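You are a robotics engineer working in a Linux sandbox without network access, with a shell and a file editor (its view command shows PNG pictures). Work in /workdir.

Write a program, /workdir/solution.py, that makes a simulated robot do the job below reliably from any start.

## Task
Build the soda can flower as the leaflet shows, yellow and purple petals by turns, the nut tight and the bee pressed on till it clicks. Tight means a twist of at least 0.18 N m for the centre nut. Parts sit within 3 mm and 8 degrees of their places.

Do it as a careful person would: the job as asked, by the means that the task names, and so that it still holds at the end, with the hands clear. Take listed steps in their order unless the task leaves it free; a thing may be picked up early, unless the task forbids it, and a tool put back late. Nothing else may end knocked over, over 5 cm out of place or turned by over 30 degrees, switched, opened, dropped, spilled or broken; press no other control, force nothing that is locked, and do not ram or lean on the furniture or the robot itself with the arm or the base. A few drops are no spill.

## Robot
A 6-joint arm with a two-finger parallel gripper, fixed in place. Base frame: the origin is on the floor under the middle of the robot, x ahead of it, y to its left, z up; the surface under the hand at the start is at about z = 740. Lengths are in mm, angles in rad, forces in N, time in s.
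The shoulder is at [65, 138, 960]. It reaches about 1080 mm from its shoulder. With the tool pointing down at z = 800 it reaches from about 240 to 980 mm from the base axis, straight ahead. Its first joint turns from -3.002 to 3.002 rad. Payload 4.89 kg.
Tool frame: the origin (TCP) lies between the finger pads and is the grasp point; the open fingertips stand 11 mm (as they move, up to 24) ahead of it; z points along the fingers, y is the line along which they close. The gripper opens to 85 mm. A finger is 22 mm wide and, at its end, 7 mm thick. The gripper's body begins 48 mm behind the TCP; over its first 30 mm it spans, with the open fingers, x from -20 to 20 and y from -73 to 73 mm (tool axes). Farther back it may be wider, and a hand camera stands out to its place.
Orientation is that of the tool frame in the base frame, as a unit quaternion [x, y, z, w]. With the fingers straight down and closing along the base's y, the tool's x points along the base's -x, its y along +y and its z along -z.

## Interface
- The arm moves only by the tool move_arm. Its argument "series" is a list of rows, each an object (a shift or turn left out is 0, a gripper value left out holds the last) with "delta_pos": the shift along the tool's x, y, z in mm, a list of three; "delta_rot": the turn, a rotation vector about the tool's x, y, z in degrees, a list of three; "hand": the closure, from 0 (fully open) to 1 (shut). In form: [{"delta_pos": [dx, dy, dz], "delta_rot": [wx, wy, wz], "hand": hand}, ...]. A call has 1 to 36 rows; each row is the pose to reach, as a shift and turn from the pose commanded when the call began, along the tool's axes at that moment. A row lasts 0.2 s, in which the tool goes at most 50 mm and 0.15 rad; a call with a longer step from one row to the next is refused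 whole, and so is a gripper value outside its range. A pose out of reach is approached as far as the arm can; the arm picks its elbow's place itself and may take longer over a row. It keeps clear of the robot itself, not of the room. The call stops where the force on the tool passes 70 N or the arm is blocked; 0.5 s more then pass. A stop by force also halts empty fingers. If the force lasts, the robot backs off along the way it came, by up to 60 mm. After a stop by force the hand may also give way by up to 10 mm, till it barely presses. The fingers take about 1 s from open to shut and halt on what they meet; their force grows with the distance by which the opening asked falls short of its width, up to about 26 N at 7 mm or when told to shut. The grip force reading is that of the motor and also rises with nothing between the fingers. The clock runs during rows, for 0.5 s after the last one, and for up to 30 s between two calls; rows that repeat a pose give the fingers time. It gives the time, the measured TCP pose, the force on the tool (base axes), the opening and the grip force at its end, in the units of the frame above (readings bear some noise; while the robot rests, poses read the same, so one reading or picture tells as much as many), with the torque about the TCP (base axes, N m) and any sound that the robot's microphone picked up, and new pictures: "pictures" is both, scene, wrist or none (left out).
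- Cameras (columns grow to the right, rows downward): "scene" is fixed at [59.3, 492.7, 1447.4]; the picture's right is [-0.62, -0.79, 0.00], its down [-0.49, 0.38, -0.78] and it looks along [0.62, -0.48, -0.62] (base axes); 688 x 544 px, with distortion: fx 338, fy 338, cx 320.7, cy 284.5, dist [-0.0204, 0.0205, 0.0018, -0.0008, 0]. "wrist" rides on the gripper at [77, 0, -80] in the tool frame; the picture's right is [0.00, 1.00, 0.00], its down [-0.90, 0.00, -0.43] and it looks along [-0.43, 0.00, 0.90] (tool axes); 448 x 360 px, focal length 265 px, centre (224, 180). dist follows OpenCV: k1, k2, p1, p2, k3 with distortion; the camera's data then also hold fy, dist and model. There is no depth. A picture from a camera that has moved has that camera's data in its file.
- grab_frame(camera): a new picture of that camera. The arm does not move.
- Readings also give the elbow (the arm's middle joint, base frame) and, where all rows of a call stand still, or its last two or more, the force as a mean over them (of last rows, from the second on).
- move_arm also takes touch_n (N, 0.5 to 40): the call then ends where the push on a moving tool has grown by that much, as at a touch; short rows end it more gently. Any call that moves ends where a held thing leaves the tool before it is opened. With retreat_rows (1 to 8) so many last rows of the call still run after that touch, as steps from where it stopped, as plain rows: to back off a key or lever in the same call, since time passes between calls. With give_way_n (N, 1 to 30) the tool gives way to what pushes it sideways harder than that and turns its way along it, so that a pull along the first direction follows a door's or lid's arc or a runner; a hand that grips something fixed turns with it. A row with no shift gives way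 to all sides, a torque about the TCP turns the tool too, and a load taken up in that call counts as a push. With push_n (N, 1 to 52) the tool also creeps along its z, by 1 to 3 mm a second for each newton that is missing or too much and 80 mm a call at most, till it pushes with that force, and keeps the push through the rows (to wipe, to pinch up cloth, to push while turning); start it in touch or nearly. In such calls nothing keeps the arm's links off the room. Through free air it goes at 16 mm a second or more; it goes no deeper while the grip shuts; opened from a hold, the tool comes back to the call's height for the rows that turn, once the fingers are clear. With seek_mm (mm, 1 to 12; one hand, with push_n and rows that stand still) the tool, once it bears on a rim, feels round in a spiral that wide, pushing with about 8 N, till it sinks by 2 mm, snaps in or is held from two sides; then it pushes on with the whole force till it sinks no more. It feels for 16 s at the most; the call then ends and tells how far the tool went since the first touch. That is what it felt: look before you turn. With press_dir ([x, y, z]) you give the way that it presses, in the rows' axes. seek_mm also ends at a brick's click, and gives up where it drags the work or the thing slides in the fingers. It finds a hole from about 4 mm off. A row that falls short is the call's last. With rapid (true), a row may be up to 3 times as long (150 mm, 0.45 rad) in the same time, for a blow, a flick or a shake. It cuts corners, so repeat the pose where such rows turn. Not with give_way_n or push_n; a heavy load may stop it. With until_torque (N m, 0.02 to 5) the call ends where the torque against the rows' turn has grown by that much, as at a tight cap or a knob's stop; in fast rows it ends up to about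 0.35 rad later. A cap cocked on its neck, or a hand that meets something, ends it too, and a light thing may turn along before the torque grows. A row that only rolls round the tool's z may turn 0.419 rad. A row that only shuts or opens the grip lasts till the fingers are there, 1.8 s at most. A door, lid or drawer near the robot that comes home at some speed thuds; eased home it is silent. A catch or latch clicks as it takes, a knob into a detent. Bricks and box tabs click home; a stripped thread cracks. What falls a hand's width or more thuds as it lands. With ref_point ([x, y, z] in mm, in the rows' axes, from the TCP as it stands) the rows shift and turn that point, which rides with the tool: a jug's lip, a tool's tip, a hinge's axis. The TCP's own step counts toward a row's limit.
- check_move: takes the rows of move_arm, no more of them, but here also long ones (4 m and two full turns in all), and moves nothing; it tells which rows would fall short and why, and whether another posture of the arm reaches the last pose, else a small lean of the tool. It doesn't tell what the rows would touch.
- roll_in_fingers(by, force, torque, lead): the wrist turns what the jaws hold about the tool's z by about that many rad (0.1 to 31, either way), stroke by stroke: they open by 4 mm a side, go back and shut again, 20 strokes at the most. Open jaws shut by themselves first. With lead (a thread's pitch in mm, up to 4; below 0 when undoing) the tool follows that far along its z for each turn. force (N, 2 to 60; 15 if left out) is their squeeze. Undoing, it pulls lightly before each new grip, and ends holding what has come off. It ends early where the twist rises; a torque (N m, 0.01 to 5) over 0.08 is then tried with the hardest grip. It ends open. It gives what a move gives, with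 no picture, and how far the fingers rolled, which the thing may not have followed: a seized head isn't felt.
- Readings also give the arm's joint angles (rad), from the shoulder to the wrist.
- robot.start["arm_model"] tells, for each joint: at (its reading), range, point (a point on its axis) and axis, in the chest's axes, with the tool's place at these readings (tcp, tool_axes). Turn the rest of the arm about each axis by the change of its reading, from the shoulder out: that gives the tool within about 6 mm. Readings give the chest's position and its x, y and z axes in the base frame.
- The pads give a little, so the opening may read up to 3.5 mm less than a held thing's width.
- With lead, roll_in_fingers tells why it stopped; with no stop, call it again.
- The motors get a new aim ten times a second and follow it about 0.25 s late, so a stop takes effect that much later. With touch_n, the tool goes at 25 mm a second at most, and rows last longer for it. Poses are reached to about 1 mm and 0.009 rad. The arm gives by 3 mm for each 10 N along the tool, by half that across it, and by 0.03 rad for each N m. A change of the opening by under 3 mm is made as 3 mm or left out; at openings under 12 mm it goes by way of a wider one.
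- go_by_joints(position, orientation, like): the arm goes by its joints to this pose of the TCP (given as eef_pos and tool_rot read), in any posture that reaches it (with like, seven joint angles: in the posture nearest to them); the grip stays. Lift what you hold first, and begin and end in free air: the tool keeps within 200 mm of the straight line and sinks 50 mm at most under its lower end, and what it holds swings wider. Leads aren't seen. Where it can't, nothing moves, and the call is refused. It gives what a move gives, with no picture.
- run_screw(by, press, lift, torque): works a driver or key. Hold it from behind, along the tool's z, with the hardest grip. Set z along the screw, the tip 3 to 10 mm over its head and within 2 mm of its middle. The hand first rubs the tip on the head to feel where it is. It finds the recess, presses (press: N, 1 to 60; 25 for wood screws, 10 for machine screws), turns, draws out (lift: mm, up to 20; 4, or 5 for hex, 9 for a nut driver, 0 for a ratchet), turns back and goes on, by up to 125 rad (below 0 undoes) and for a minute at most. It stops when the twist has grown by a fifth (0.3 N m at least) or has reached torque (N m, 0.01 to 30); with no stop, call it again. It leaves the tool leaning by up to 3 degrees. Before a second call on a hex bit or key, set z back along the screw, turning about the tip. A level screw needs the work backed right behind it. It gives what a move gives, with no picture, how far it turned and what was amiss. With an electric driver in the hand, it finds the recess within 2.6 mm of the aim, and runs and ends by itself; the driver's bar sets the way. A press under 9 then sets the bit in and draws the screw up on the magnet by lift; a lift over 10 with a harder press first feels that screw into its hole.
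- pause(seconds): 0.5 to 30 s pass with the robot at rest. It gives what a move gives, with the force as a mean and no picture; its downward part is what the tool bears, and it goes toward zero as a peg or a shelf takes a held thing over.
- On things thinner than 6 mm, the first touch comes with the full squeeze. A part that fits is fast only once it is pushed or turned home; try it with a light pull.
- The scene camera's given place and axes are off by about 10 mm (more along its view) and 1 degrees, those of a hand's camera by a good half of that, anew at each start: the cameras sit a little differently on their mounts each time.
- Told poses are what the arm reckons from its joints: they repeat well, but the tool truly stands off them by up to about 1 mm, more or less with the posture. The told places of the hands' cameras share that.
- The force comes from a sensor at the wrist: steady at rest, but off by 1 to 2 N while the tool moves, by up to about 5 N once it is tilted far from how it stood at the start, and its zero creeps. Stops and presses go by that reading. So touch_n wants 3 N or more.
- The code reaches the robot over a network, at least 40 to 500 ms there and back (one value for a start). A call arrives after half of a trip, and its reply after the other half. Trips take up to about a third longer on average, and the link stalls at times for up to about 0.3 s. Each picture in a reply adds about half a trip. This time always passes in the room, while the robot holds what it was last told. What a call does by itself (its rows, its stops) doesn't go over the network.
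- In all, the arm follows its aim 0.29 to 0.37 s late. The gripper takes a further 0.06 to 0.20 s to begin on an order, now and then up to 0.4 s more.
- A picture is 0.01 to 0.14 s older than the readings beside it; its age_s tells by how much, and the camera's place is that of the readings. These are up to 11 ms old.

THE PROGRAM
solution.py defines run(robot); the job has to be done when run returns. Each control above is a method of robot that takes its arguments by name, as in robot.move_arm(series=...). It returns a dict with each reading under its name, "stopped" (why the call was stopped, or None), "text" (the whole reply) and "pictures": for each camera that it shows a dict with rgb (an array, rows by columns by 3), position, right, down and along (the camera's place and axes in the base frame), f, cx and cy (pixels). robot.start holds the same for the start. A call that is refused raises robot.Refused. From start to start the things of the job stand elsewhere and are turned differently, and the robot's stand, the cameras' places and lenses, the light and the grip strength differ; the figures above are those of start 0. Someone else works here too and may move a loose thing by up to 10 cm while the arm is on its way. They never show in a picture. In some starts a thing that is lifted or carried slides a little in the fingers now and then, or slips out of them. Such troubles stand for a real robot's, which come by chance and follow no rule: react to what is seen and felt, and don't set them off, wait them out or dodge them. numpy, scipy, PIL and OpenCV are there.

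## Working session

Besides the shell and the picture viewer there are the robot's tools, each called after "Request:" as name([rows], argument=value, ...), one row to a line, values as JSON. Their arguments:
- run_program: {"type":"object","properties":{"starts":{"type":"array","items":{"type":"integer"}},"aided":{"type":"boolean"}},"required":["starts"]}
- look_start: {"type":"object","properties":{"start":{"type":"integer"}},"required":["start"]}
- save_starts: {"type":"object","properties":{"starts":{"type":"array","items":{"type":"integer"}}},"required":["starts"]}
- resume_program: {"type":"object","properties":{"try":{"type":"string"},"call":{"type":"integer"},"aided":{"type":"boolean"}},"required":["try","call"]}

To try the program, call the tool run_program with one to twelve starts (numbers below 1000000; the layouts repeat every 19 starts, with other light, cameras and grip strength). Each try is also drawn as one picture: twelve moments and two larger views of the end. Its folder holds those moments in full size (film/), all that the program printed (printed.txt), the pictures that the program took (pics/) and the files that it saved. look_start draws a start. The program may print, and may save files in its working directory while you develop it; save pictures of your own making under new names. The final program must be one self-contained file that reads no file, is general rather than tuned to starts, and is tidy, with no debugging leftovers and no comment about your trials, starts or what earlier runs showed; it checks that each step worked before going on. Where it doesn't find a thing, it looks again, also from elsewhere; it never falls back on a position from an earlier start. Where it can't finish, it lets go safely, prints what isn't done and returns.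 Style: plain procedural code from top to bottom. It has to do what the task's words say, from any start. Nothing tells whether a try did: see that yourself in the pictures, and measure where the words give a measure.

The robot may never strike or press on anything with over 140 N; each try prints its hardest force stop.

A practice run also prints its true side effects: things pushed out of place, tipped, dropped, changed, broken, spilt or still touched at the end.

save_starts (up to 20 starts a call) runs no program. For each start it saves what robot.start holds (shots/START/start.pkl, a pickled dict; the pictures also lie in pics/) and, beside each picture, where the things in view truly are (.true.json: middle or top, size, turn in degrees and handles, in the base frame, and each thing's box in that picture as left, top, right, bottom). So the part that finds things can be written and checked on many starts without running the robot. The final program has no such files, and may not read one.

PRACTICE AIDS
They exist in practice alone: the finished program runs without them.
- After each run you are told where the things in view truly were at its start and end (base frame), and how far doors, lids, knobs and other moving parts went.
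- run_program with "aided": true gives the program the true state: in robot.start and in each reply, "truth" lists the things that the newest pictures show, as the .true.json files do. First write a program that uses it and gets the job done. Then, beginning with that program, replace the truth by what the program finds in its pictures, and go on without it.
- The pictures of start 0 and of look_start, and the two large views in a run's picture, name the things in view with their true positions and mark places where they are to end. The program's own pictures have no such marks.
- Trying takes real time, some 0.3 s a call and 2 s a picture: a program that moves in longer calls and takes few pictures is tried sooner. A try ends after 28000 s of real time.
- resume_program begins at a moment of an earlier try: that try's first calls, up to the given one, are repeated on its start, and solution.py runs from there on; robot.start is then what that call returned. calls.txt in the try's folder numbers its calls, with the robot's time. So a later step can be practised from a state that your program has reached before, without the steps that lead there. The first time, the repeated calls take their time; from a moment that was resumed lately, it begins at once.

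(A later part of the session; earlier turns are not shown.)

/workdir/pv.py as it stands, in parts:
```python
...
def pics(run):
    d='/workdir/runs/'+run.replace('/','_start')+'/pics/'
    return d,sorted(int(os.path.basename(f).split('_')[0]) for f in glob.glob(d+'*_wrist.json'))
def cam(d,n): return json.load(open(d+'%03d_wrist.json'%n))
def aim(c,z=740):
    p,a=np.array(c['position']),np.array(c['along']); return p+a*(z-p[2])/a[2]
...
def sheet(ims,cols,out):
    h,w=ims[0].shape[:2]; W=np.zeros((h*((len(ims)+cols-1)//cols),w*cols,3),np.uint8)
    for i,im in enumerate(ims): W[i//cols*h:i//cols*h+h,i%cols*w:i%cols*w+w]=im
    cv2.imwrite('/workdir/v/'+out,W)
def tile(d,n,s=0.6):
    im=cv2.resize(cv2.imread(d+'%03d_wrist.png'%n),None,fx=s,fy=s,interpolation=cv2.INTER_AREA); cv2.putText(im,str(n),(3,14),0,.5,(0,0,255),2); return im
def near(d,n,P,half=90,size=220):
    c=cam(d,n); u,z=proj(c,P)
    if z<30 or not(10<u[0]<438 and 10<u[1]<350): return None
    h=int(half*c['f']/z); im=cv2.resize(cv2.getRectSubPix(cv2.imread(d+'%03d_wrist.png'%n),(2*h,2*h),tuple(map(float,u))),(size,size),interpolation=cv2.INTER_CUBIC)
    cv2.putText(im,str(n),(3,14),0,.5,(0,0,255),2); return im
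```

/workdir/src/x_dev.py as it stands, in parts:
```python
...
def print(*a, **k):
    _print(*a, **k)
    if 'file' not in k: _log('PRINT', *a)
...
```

View /workdir/v/a.png

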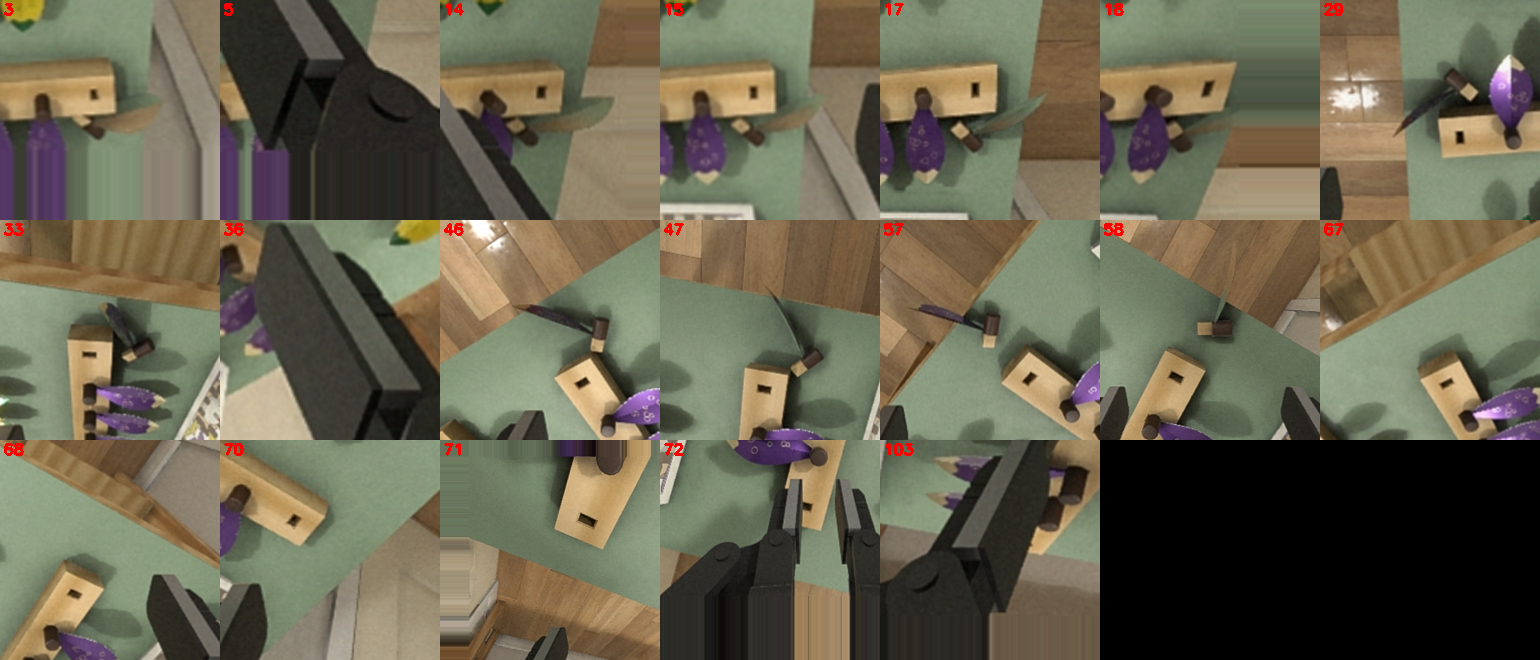

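```bash
cd /workdir && sed -n 28,75p runs/077_start113/calls.txt | tr '\n' ';' | sed 's/ s move_arm//g'; echo; grep -E "SHIFT|push_out|look_at|closer|pick|resting" runs/076_start18/log.txt | head -20 | cut -c1-220; python3 - <<'E'
import sys; sys.path.insert(0,'/workdir')
from pv import *
rows=[]
for run,P,half in (('077/116',(771,-178,890),130),('077/115',(861,39,750),130),('077/118',(756,-72,750),130),('077/122',(640,-151,840),110)):
    d,N=pics(run); ims=[i for i in (near(d,n,P,half,250) for n in N[-70:] if cam(d,n)['position'][2]<1100) if i is not None][-6:]
    rows+=ims+[np.zeros((250,250,3),np.uint8)]*(6-len(ims))
sheet(rows,6,'a.png')
E
```

```text
28 105.4;29 106.6;30 108.5;31 116.7;32 118.4;33 120.9;34 131.2;35 135.2;36 138.3;37 139.5;38 141.3;39 149.6;40 151.9;41 157.9;42 166.4;43 170.4;44 175.1;45 176.3;46 178.1;47 185.6;48 190.3;49 196.1;50 199.9;51 209.7;52 212.5;53 213.9;54 215.8;55 217.2;56 221.0;57 222.3;58 224.1;59 226.0;60 228.1;61 233.9;62 237.0;63 243.1;64 244.6;65 246.0;66 247.9;67 250.0;68 251.9;69 253.3;70 258.5;71 259.9;72 261.7;73 263.1;74 265.2;75 270.2;
 look_closer
  look_at (804.0 350.7 747.4) petal on its side(803.0 349.5 747.1)(136.3 -14.3 91.4)0.85
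  closer petal on its side(803.0 349.5 747.1)(136.3 -14.3 91.4)0.85 missing []
SHIFT petal on its side (803.0 349.5 747.1)(136.3 -14.3 91.4) #25
 pick petal on its side (803.0 349.5 747.1)(136.3 -14.3 91.4)
  resting (417.1 263.2 753.8)(40.0 15.5 9.0)
  look_at (417.7 263.3 750.0) purple(416.3 262.9 752.0)(35.0 22.8 1.4)0.90
SHIFT bee (672.1 -120.4 739.8)(135.6 0.0 0.0) #41
 pick bee (672.1 -120.4 739.8)(135.6 0.0 0.0)
 look_closer
  look_at (698.5 -478.8 754.6) False
  look_at (745.3 -82.1 750.8) bee on its side(749.7 -95.8 746.4)(179.7 49.6 68.6)0.59
  closer bee on its side(749.7 -95.8 746.4)(179.7 49.6 68.6)0.59 missing []
SHIFT bee on its side (749.7 -95.8 746.4)(179.7 49.6 68.6) #67
 pick bee on its side (749.7 -95.8 746.4)(179.7 49.6 68.6)
  resting (491.2 -192.1 748.8)(-120.0 48.6 66.6)
  look_at (478.9 -189.5 750.0) bee on its side(491.7 -189.2 746.6)(-119.6 48.1 63.9)0.67
SHIFT bee on its side (491.7 -189.2 746.6)(-119.6 48.1 63.9) #83
 pick bee on its side (491.7 -189.2 746.6)(-119.6 48.1 63.9)
  resting (473.7 -230.5 746.2)(-120.0 0.0 0.0)
```

View /workdir/v/a.png

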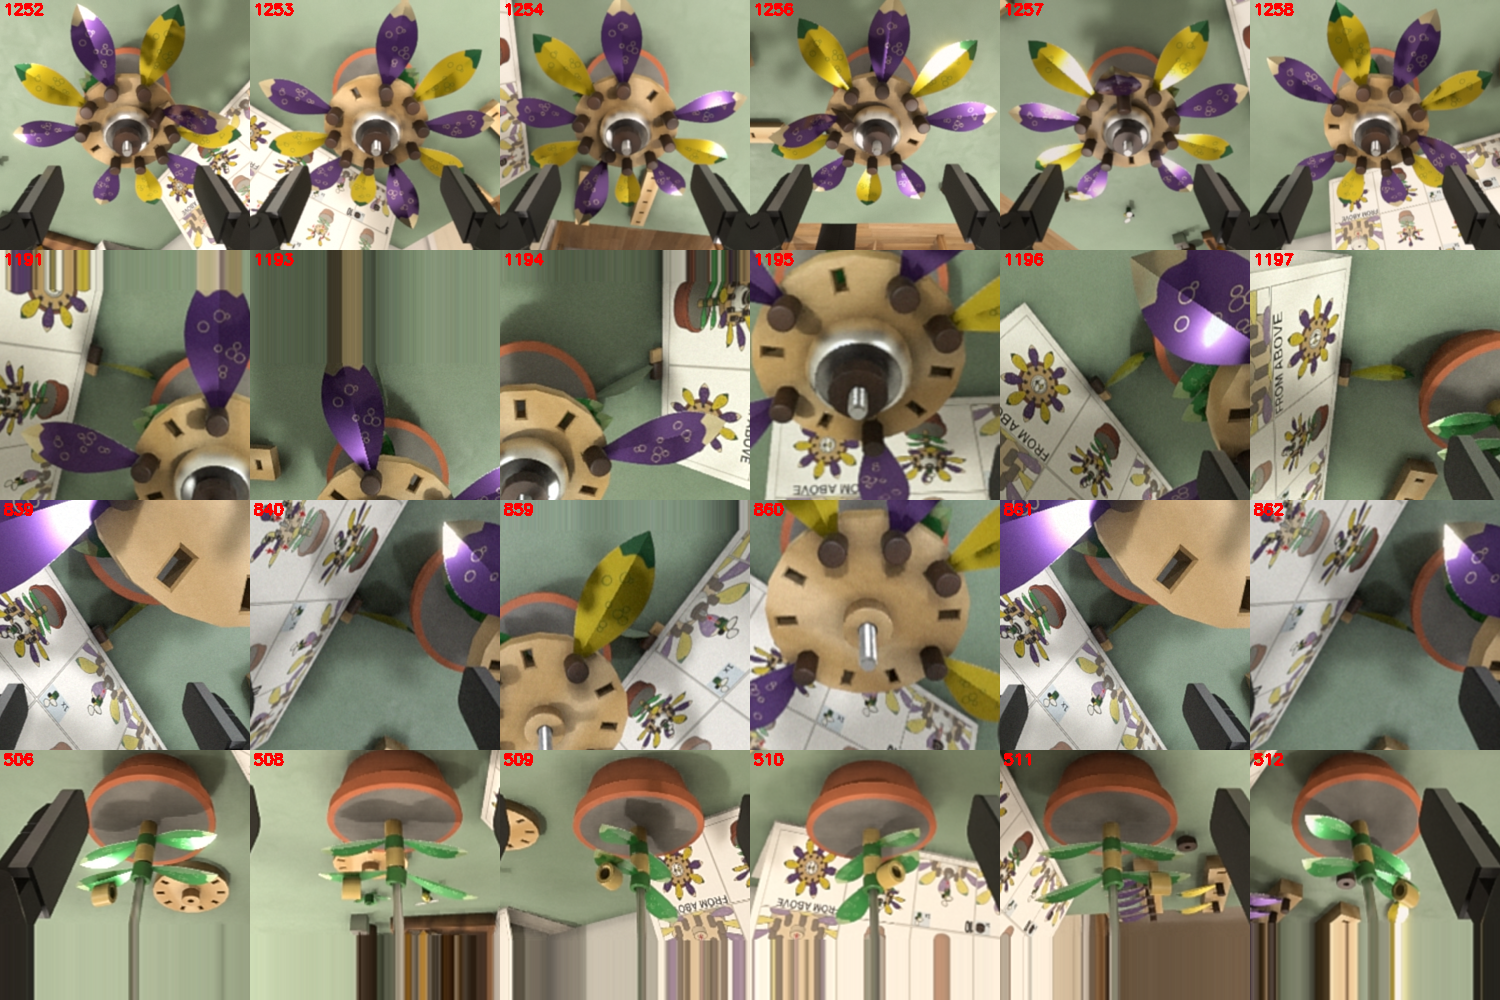

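View /workdir/runs/077_start112/film.png

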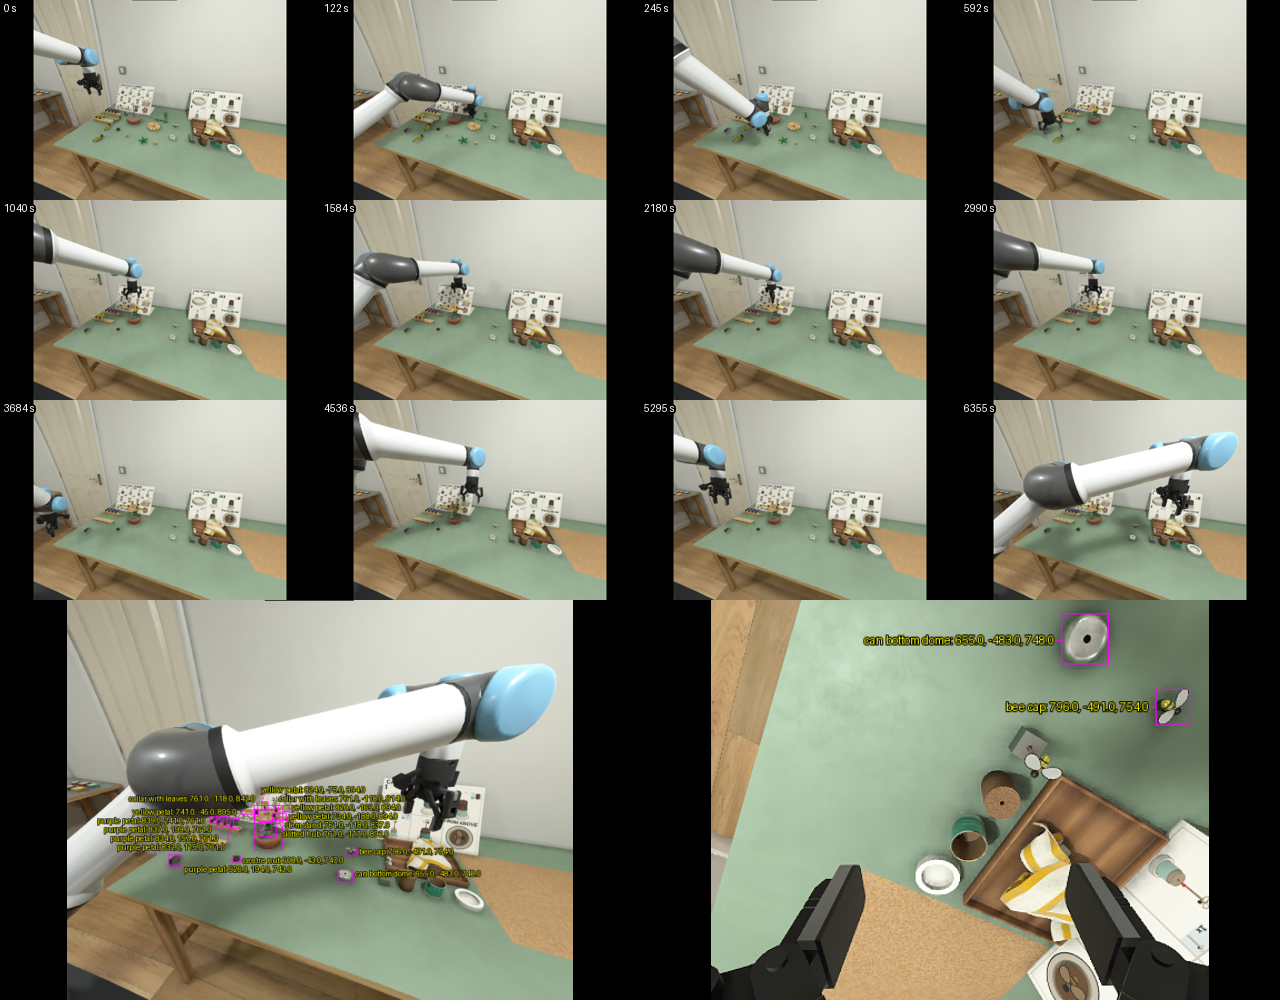

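```bash
cd /workdir && for d in runs/075_start* runs/077_start*; do echo -n "${d#runs/}: "; awk '/roll_in/{if(!a)a=$1; b=$1; n++} END{print "first roll", a, "n", n, "calls after", $1-b}' $d/calls.txt; done | paste - - ; sed -n '/^def petal_among/,/^def [a-z_]*(/p' src/50_survey.py; sed -n '/^def find_parts/,/^def [a-z_]*(/p' src/50_survey.py; sed -n '/^def blade_grips/,/^def failures_near/p' src/60_plan.py; sed -n '/^def turning_grips/,/^def blade_grips/p' src/60_plan.py; sed -n 263,300p src/40_parts.py; sed -n '/^def resting_place/,/^def pushes_for/p' src/60_plan.py; sed -n '/^def choose_push/,$p' src/60_plan.py | tail -12
python3 - <<'E'
import sys; sys.path.insert(0,'/workdir')
from pv import *
d,N=pics('077/122'); 
# first survey restart
S=[n for n in N if np.linalg.norm(np.array(cam(d,n)['position'])-(410,280,1129))<6]; print('122 surveys',S)
k=N.index(S[1]); ims=[tile(d,n,.55) for n in N[k-8:k-2]]
d,N=pics('077/112'); S=[n for n in N if np.linalg.norm(np.array(cam(d,n)['position'])-(410,280,1129))<6]; print('112 surveys',S)
k=N.index(S[1]); ims+=[tile(d,n,.55) for n in N[k-3:k+3]+N[k+7:k+10]]+[tile(d,n,.55) for n in N[k+17:k+32]]
sheet(ims,6,'a.png')
for n in N[k-3:k+1]+N[k+15:k+32]: c=cam(d,n); print(n,np.round(aim(c))[:2],end=' ')
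E
```

```text
075_start100: first roll 627 n 3 calls after 38	075_start101: first roll 592 n 3 calls after 62
075_start102: first roll 1215 n 3 calls after 37	075_start103: first roll 617 n 3 calls after 36
075_start104: first roll 705 n 3 calls after 140	075_start105: first roll 628 n 3 calls after 38
075_start106: first roll 704 n 3 calls after 37	075_start107: first roll 1258 n 3 calls after 77
075_start108: first roll 662 n 3 calls after 37	075_start109: first roll 733 n 3 calls after 85
075_start110: first roll 609 n 3 calls after 60	075_start111: first roll 718 n 3 calls after 37
077_start112: first roll  n  calls after 1626	077_start113: first roll  n  calls after 1205
077_start114: first roll 672 n 3 calls after 38	077_start115: first roll 646 n 3 calls after 473
077_start116: first roll 647 n 3 calls after 532	077_start117: first roll 687 n 3 calls after 35
077_start118: first roll  n  calls after 795	077_start119: first roll 1060 n 3 calls after 38
077_start120: first roll 1041 n 3 calls after 122	077_start121: first roll 660 n 3 calls after 38
077_start122: first roll  n  calls after 478	077_start123: first roll 1525 n 3 calls after 39
def petal_among(spots, views, known):
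    """A petal that lies anyhow with its knob among the points, if the views show one; known are the feet of the other petals."""
    turns = np.array([attitude(yaw, pitch, roll)
                      for yaw in range(0, 360, 6) for pitch in range(-62, 50, 8) for roll in range(-170, 180, 20)])
    fits = []
    for knob in knobs_among(spots, views, 4.5)[:4]:
        feet = knob - KNOB_HEIGHT / 2 * turns[:, :, 2]
        sunken = feet[:, 2] + (turns[:, 2] @ PETAL["hull"].T).min(1) < TABLE_Z - 5
        likely = np.argsort(sunken - edge_match(blade_edges(np.arange(16, 66, 5.0)), feet, turns, views))[:33]
        fits += [fit_pose(whole_petal_outline, (feet[index], turns[index]), views, [2, 2, 2, 5, 5, 5]) for index in likely]
    fits = [(share, pose) for share, pose in fits if share > 0.6 and all(np.linalg.norm(pose[0] - foot) > 8 for foot in known)]
    if not fits:
        return None
    share, pose = max(fits, key=lambda fit: fit[0])
    kind = PETALS[0] if pose[1][2, 2] > 0.55 else "petal on edge" if pose[1][2, 2] > -0.7 else "overturned petal"
    return SimpleNamespace(kind=kind, score=share, pose=pose, stray=True)


# ---------------------------------------------------------------- calibration

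def calibrate(views, hub):
def find_parts(kind, views, least, count=4):
    """All parts of a kind that the views show, the surest first; each is fitted to so many views."""
    found = []
    for seed in seeds_for(kind, views):
        near = views_of(seed, views, count)
        score, pose = search_part(kind, seed, near) if near else (0, None)
        if score ** 2 > least:
            score, pose = measure_part(kind, pose, near)
            found.append(SimpleNamespace(kind=kind, score=score, pose=pose, stray=False))
    parts = []
    for part in sorted(found, key=lambda part: -part.score):
        if part.score > least and all(apart(middle_of(kind, part.pose), middle_of(kind, other.pose)) > 18 for other in parts):
            parts.append(part)
    return parts


def knobs_among(spots, views, size):
def blade_grips(part):
    """Like grips_for, by the upper half of a blade that stands on edge."""
    side, grips = np.sign(part.pose[1][2, 1]), []
    normal = unit(np.array([-0.2, -0.2 * side, 1.0]))
    for x in (42, 34, 50):
        for lean in (0, -15, 15, -30, 30, -50, 50):
            z = turn(lean * normal) @ unit(np.array([0, -side, -0.2]))
            tcp = blade([x], [side])[0] + 9 * z - fingertip(0) * z
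            grips += [((abs(x - 42) + abs(lean)) / 3, (tcp, np.column_stack([np.cross(y, z), y, z]))) for y in (normal, -normal)]
    return grips


def failures_near(pose, distance):
def turning_grips(part):
    """Like grips_for, for a tumbled part; the camera has to be on the side that comes up."""
    shape, grips = SHAPES[part.kind], []
    for back, edge in shape.turns:
        up = unit(part.pose[1][2] - (part.pose[1][2] @ back) * back)
        for rank, lean in enumerate(np.radians(shape.leans)):
            z, wide = -np.cos(lean) * up - np.sin(lean) * back, np.cos(lean) * back - np.sin(lean) * up
            point = edge * back + (shape.tips + 22 * np.sin(lean)) * up + 11 * wide
            tcp = point - fingertip(shape.width) * z
            grips += [(3 * rank + 40 * (1 - s), (tcp, np.column_stack([s * wide, np.cross(z, s * wide), z]))) for s in (-1, 1)]
    return grips


def blade_grips(part):
        + [(0, 0, z, 5) for z in range(60, 191, 10)]),
}
PETAL = dict(period=360, width=12.7,
             bulk=[(0, 0, 9, 8), (0, 0, -6, 6)] + [(*point, 6) for point in blade(range(16, 68, 10), (-0.6, 0.6))],
             hull=np.vstack([blade(PETAL_BLADE[0], (-1, 1)), ring(KNOB_RADIUS, 0), ring(KNOB_RADIUS, KNOB_HEIGHT),
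                             [TAB * (x, y, 1) for x in (-1, 1) for y in (-1, 1)]]))
for colour in ("yellow", "purple"):
    SHAPES[colour] = shape(
        **PETAL, marks=petal_marks(colour), outline=petal_outline, seeds=[(colour, 22, 250, 2200)], middle=np.array([38, 0, 12]),
        rests=[(3, 0, 31), (4, 0, 22), (22, 0, 10), (42, 0, -2)], play=1.0, opening=18.5, tips=8.5, downs=[(0, 22, 0)])

# Tumbled parts are gripped from a side that is to come up. turns: that side, and how far along it
# the fingers begin. leans: how the tool may lean to it. tips: height of the fingers' lowest corner.
SHAPES["petal on its side"] = shape(
    **PETAL, outline=whole_petal_outline,
    marks=[(KNOB_MARKS, "brown black"), (np.array([(x, 0, z) for x in (-2.5, 2.5) for z in (-9, -6, -3)]), "wood"),
           (np.array([(-13, 0, -10), (-13, 0, -4), (-13, 0, 13), (-13, 0, 19), (13, 0, 19), (0, 0, 26)]), "table"),
           (np.array([(x, 0, z) for x in (-9, 9) for z in (-10, -6)] + [(0, 0, -17)]), ANY_BUT["wood"])],
    seeds=[("wood", 8, 40, 330), ("brown", 8, 80, 400)], middle=2 * UP, rests=[(-13.6, roll, 6.3) for roll in (-90, 90)], play=0.3,
    sure=0.35, opening=19, turns=[(UP, 9.5)], leans=(8, 5, 2), tips=-5.2,
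    downs=[(abs(roll / 3) ** 3, 20 - abs(roll) / 2, roll) for roll in (-13, -9, -5, 5, 9, 13)]
    + [(200, -13.6, roll) for roll in (-90, 90)])
SHAPES["petal on edge"] = shape(
    **{**PETAL, "width": 2.0}, outline=whole_petal_outline, seeds=[], opening=15, downs=[(0, -13.6, roll) for roll in (-90, 90)])
SHAPES["overturned petal"] = shape(
    **{**PETAL, "width": 9.6}, outline=lambda eye: joined(blade_outline(eye), tab_outline(eye)),
    marks=[(blade((16, 24, 32, 40, 48, 56), (-0.6, 0, 0.6)), "white grey wood"), (ring(1.5, -9, 4), "wood white"),
           (ring(5.5, 9, 8), "brown black wood"), (blade((20, 30, 40, 50, 60, 72), (-1, 1), 4.5), "table")],
    seeds=[("white grey", 5, 700, 2200)], middle=np.array([38, 0, 12]), rests=[(0, 180, 4.5)], play=0.3,
    opening=17, turns=[(spoke(90), -5), (spoke(-90), -5)], leans=(20, 12, 28), tips=-2,
    downs=[(abs(roll) - 90, -13.6, roll) for roll in (-115, -105, -95, 95, 105, 115)])
SHAPES["spacer on its side"] = shape(
    marks=[(np.vstack([ring(5, z, 4, 45) for z in (2.5, 13.5)]), "wood yellow"), (ring(0.8, 0, 3), "dark wood"),
           (np.array([(x, 0, z) for x in (-15, 15) for z in (-5, 8, 21)] + [(0, 0, -9), (0, 0, 25)]), "table")],
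    outline=tube_outline, seeds=[("wood yellow", 9, 120, 700)], middle=8 * UP, rests=[(0, 90, 8.5)], period=180,
    sure=0.62, width=16.5, opening=30, turns=[(UP, 0.5), (-UP, -15.5)], leans=(30, 22, 38), tips=-6.7, bulk=[(0, 0, 8, 11)],
    downs=[(0, 0, 0), (0, 0, 180), (200, 0, 90)], hull=np.vstack([ring(8.5, 0), ring(8.5, 16)]))
SHAPES["nut on its side"] = shape(
def resting_place(part):
    """The best pose in which to set the held part on the table, such that it is easy to take again."""
    shape, spots, spheres, options = SHAPES[part.kind], free_spots(), scenery() + [0, 0, 0, 10], []
    tips = np.array([(x, s * (shape.opening / 2 + 7), fingertip(shape.width)) for x in (-11, 11) for s in (-1, 1)])
    hull = np.vstack([shape.hull, (tips - part.held[0]) @ part.held[1]])
    for penalty, pitch, roll in shape.downs:
        for yaw in range(0, 360, 20):
            R = attitude(yaw, pitch, roll)
            facing = heading(R[:, 0] if abs(R[2, 2]) > 0.7 else -R[:, 2])
            foot = level(-R @ (shape.hull.mean(0)), 1 - (hull @ R[2]).min())
            if (R @ part.held[1].T)[2, 2] < -0.1:
                options += [(penalty + cost + abs(wrap(facing - heading(spot))) / 20, (spot + foot, R)) for cost, spot in spots]

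    def room_of(pose):
        room = min(ROOMY, place_room(part.kind, compose(pose, inverse(part.held)), spheres)) - 7 * failures_near(pose, 120)
        on_its_side = TUMBLED.get(part.kind) == PETALS and pose[1][2, 2] < 0.7
        return -1 if room > 0 and on_its_side and choose_grip(SimpleNamespace(kind="petal on its side", pose=pose))[1] > 40 else room

    return roomiest(options, room_of)[0]


def pushes_for(part):
    for penalty, start, stroke in pushes_for(part):
        for lean, R in [(0, downward(yaw + heading(stroke))) for yaw in range(0, 360, 90)] + leaning:
            tool = start + (3 + 11 * np.sin(np.radians(lean))) * UP - fingertip(0) * R[:, 2], R
            options.append((penalty + lean / 3, (tool, stroke)))

    def room_of(push):
        tool, stroke = push
        room = -1 if failures_near(tool, 20) else clearance(tool, 0, spheres)
        return room if room < 0 else min(*[clearance(backed(tool, distance), 0, spheres) for distance in (20, 45, 70)],
                                         *[clearance(shifted(tool, share * stroke), 0, others) for share in (0, 0.3, 0.6, 1)])

    return roomiest(options, room_of)[0]
122 surveys [3, 144, 199, 251, 302, 357, 421, 471]
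112 surveys [3, 321, 346, 412, 483, 538, 594, 772, 846, 922, 996, 1019, 1091, 1174, 1240, 1293, 1342, 1412, 1473, 1546, 1621, 1644]
309 [464.  33.] 311 [510.  25.] 313 [500.   9.] 321 [504. 280.] 337 [ 808. -199.] 338 [833. -58.] 339 [ 671. -852.] 341 [ 672. -852.] 342 [ 667. -851.] 343 [ 672. -853.] 346 [502. 279.] 347 [503.  79.] 348 [ 504. -120.] 349 [ 504. -320.] 350 [ 504. -519.] 352 [ 663. -520.] 353 [ 662. -320.] 354 [ 663. -121.] 355 [662.  78.] 356 [660. 280.] 357 [897. 280.] 
```

View /workdir/v/a.png

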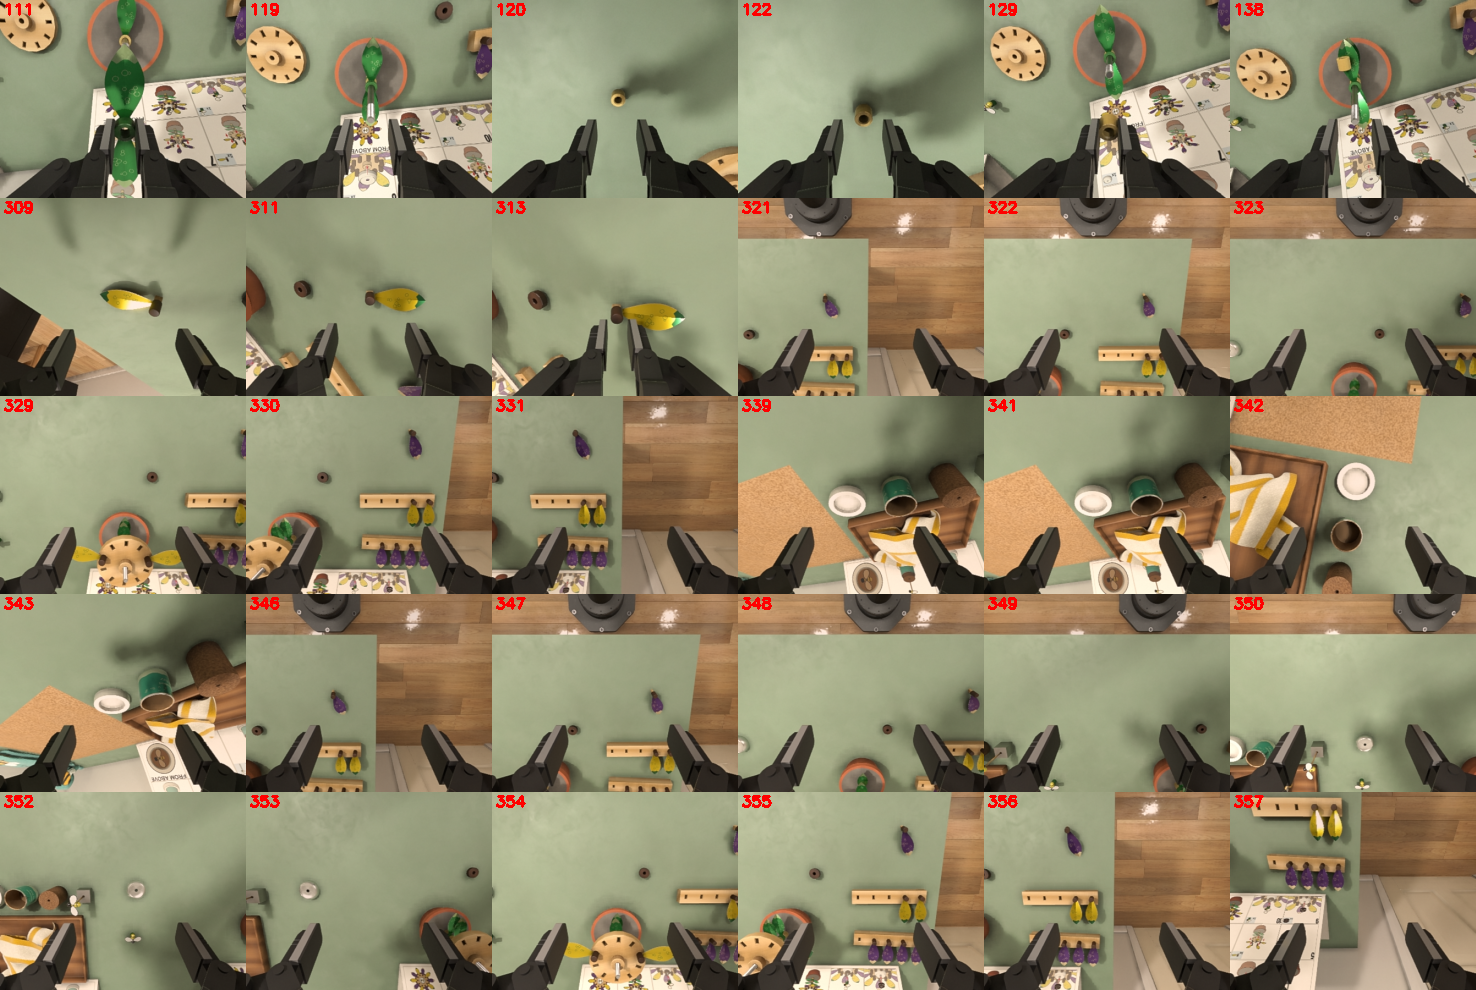

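```bash
cd /workdir; wc -l src/*.py; cat src/10_head.py src/20_motion.py
```

```text
    15 src/10_head.py
   211 src/20_motion.py
   236 src/30_vision.py
   339 src/40_parts.py
   172 src/50_survey.py
   361 src/60_plan.py
   709 src/70_actions.py
   109 src/80_run.py
    22 src/exp_survey.py
    14 src/exp_util.py
    91 src/x_dev.py
    46 src/x_exp1.py
    29 src/x_exp10.py
    21 src/x_exp11.py
    22 src/x_exp12.py
    45 src/x_exp13.py
    39 src/x_exp14.py
    39 src/x_exp15.py
    12 src/x_exp16.py
    23 src/x_exp2.py
    26 src/x_exp3.py
    13 src/x_exp4.py
    29 src/x_exp5.py
    14 src/x_exp6.py
    27 src/x_exp7.py
    37 src/x_exp8.py
    34 src/x_exp9.py
    26 src/x_res.py
    37 src/x_res2.py
    50 src/x_res3.py
    37 src/x_res4.py
    31 src/x_res5.py
    13 src/x_res6.py
  2929 total
"""Builds the soda can flower with one arm and its wrist camera.

Lengths are in mm, angles in degrees unless a name says otherwise. A pose is a
pair (position, rotation matrix) in the base frame.
"""
from types import SimpleNamespace

import cv2
import numpy as np
from scipy.ndimage import gaussian_filter
from scipy.optimize import least_squares
from scipy.spatial import cKDTree
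from scipy.spatial.distance import cdist
from scipy.spatial.transform import Rotation

# ---------------------------------------------------------------- geometry

UP = np.array([0.0, 0.0, 1.0])
TOOL_DOWN = np.diag([-1.0, 1.0, -1.0])
CAMERA_AT = np.array([77.0, 0.0, -80.0])
CAMERA_AXES = np.array([[0.0, 1.0, 0.0], [-0.9028, 0.0, -0.43], [-0.43, 0.0, 0.9028]]).T

state = SimpleNamespace()


class Stuck(Exception):
    """The job cannot go on."""


class Setback(Exception):
    """A step did not work, or a thing is not where it was; a new look round may help."""


def unit(v):
    return v / (np.linalg.norm(v, axis=-1, keepdims=True) + 1e-12)


def wrap(angle, period=360.0):
    return (angle + period / 2) % period - period / 2


def turn(vector):
    """Rotation matrix of a rotation vector in degrees."""
    return Rotation.from_rotvec(np.radians(vector)).as_matrix()


def heading(v):
    return np.degrees(np.arctan2(v[1], v[0]))


def spoke(angle):
    """Level unit vectors at these headings."""
    a = np.radians(angle)
    return np.stack([np.cos(a), np.sin(a), 0.0 * a], -1)


def angle_between(a, b):
    return np.degrees(np.arccos(np.clip(unit(a) @ unit(b), -1, 1)))


def level(point, z):
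    return np.array([point[0], point[1], z], float)


def apart(a, b):
    return np.hypot(a[0] - b[0], a[1] - b[1])


def attitude(yaw, pitch=0.0, roll=0.0):
    return turn([0, 0, yaw]) @ turn([0, pitch, 0]) @ turn([roll, 0, 0])


def compose(outer, inner):
    return outer[0] + outer[1] @ inner[0], outer[1] @ inner[1]


def inverse(pose):
    return -pose[1].T @ pose[0], pose[1].T


def shifted(pose, shift):
    return pose[0] + shift, pose[1]


def backed(pose, distance):
    """The tool pose drawn back along its fingers."""
    return shifted(pose, -distance * pose[1][:, 2])


def swing(a, b):
    """The angle between two orientations."""
    return np.degrees(np.arccos(np.clip((np.trace(a.T @ b) - 1) / 2, -1, 1)))


def downward(yaw=0.0, pitch=0.0):
    """Tool pointing down; its camera looks along the heading yaw, raised by pitch."""
    return attitude(yaw, -pitch) @ TOOL_DOWN


def fingertip(gap):
    """How far the fingertips stand ahead of the TCP at this opening."""
    return np.interp(gap, [0, 14, 26, 43, 60, 85], [24.0, 24.1, 23.7, 22.2, 19.0, 11.0])


# ---------------------------------------------------------------- arm

def arm_posture(p, R):
    """First and last joint angle, spare reach (none if the arm would meet itself), and points along the wrist and forearm."""
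    centre = p - 242 * R[:, 2]
    out = centre - state.shoulder
    first = heading(out) - np.degrees(np.arcsin(min(1.0, 133.5 / np.hypot(out[0], out[1]))))
    side = spoke(first + 90)
    inward = unit(np.cross(side, R[:, 2]))
    last = np.degrees(np.arctan2(np.cross(inward, R[:, 0]) @ R[:, 2], inward @ R[:, 0]))
    knuckle = centre + 100 * inward
    forearm_end = knuckle - 133.5 * side
    span = np.linalg.norm(forearm_end - state.shoulder)
    links = np.array([centre, knuckle, knuckle - 70 * side, forearm_end])
    folded = min(span, np.hypot(out[0], out[1])) < 190 or abs(R[:, 2] @ side) > 0.87
    return first, last, -np.inf if folded else 812 - span, links


def lean_and_yaw(p, R):
    """Splits an orientation into a lean from the vertical and a yaw that the last joint can follow."""
    axis = np.cross(-UP, R[:, 2])
    lean = unit(axis) * angle_between(-UP, R[:, 2])
    yaw = heading((turn(-lean) @ R @ TOOL_DOWN)[:, 0])
    first, last, _, _ = arm_posture(p, R)
    return lean, first - last + wrap(yaw - first + last)


def poses_between(start, end, step=45.0):
    (p0, R0), (p1, R1) = start, end
    lean0, yaw0 = lean_and_yaw(p0, R0)
    lean1, yaw1 = lean_and_yaw(p1, R1)
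    sweep = np.linalg.norm(lean1 - lean0) + abs(yaw1 - yaw0)
    count = int(max(1, np.ceil(np.linalg.norm(p1 - p0) / step), np.ceil(sweep / 7.8)))
    return [(p0 + s * (p1 - p0), turn(lean0 + s * (lean1 - lean0)) @ downward(yaw0 + s * (yaw1 - yaw0)))
            for s in np.arange(1, count + 1) / count]


def tool_pose():
    return np.array(state.reply["eef_pos"], float), Rotation.from_quat(state.reply["tool_rot"]).as_matrix()


def finger_gap():
    return state.reply["finger_gap"]


def take_reply(reply, aim=None):
    """Keeps the reply and follows the commanded pose, which the rows are counted from."""
    state.reply = reply
    state.clicks += any(line.startswith("heard") and ("snap" in line or "click" in line) for line in reply["text"].splitlines())
    p, R = tool_pose()
    if aim is None or reply["stopped"] or np.linalg.norm(p - aim[0]) > 2.5:
        state.aim = (p, R)
    else:
        drift = Rotation.from_matrix(R @ aim[1].T).as_rotvec(degrees=True)
        state.aim = (aim[0] + 0.3 * (p - aim[0]), turn(0.3 * drift) @ aim[1])
    return reply


def run_poses(poses, gap=None, look=False, **options):
    """Drives through the poses; tells whether the arm got to the end."""
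    for begin in range(0, len(poses), 36):
        p0, R0 = state.aim
        part = poses[begin:begin + 36]
        rows = [{"delta_pos": (R0.T @ (p - p0)).tolist(),
                 "delta_rot": Rotation.from_matrix(R0.T @ R).as_rotvec(degrees=True).tolist()} for p, R in part]
        if gap is not None:
            for row in rows:
                row["hand"] = float(np.clip(1 - gap / 85, 0, 1))
        pictures = "wrist" if look and begin + 36 >= len(poses) else "none"
        reply = take_reply(state.robot.move_arm(series=rows, pictures=pictures, **options), part[-1])
        if state.load and "left the tool" in (reply["stopped"] or ""):
            kind, state.load = state.load.kind, None
            state.fallen.add(kind)
            raise Setback("the " + kind + " slipped out of the fingers")
        if reply["stopped"] or np.linalg.norm(tool_pose()[0] - part[-1][0]) > 8:
            return False
    return True


def move(pose, step=45.0, **options):
    """Straight move of the TCP."""
    poses = poses_between(state.aim, pose, step)
    return run_poses(poses + poses[-1:], **options)


def feel(pose, step=4.5, force=4):
    """Slow straight move that ends at a touch; tells whether it met nothing."""
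    return run_poses(poses_between(state.aim, pose, step), touch_n=force)


def hover(pose, miss, look=False):
    """Comes to rest at the tool pose; miss gives the error that is left, and its ratio to what is allowed.

    The joints stick, so the tool comes down the same way again and again until it stands true.
    """
    side = spoke(heading(pose[0]) + 45)
    move(shifted(pose, 6 * UP), step=12)
    correction = -6 * UP
    for attempt in range(40):
        run_poses([shifted(state.aim, correction + shift) for shift in (6 * UP + 4.5 * side, 6 * UP, 3 * UP, 0, 0, 0)], look=look)
        error, ratio = miss()
        if ratio < 1 + attempt / 35:
            break
        correction = -error * max(0.25, 0.8 / (1 + attempt))
    return error


def sink(heights, force):
    """Goes straight down by way of these heights; tells whether it got there with less than this force."""
    rest = np.array(state.reply["wrist_force"])
    for z in heights:
        run_poses([(level(state.aim[0], z), state.aim[1])] * 2)
        if np.linalg.norm(state.reply["wrist_force"] - rest) > force:
            return False
    return True


def set_gap(gap, look=False):
    run_poses([state.aim], gap=gap, look=look)
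    return finger_gap()
```

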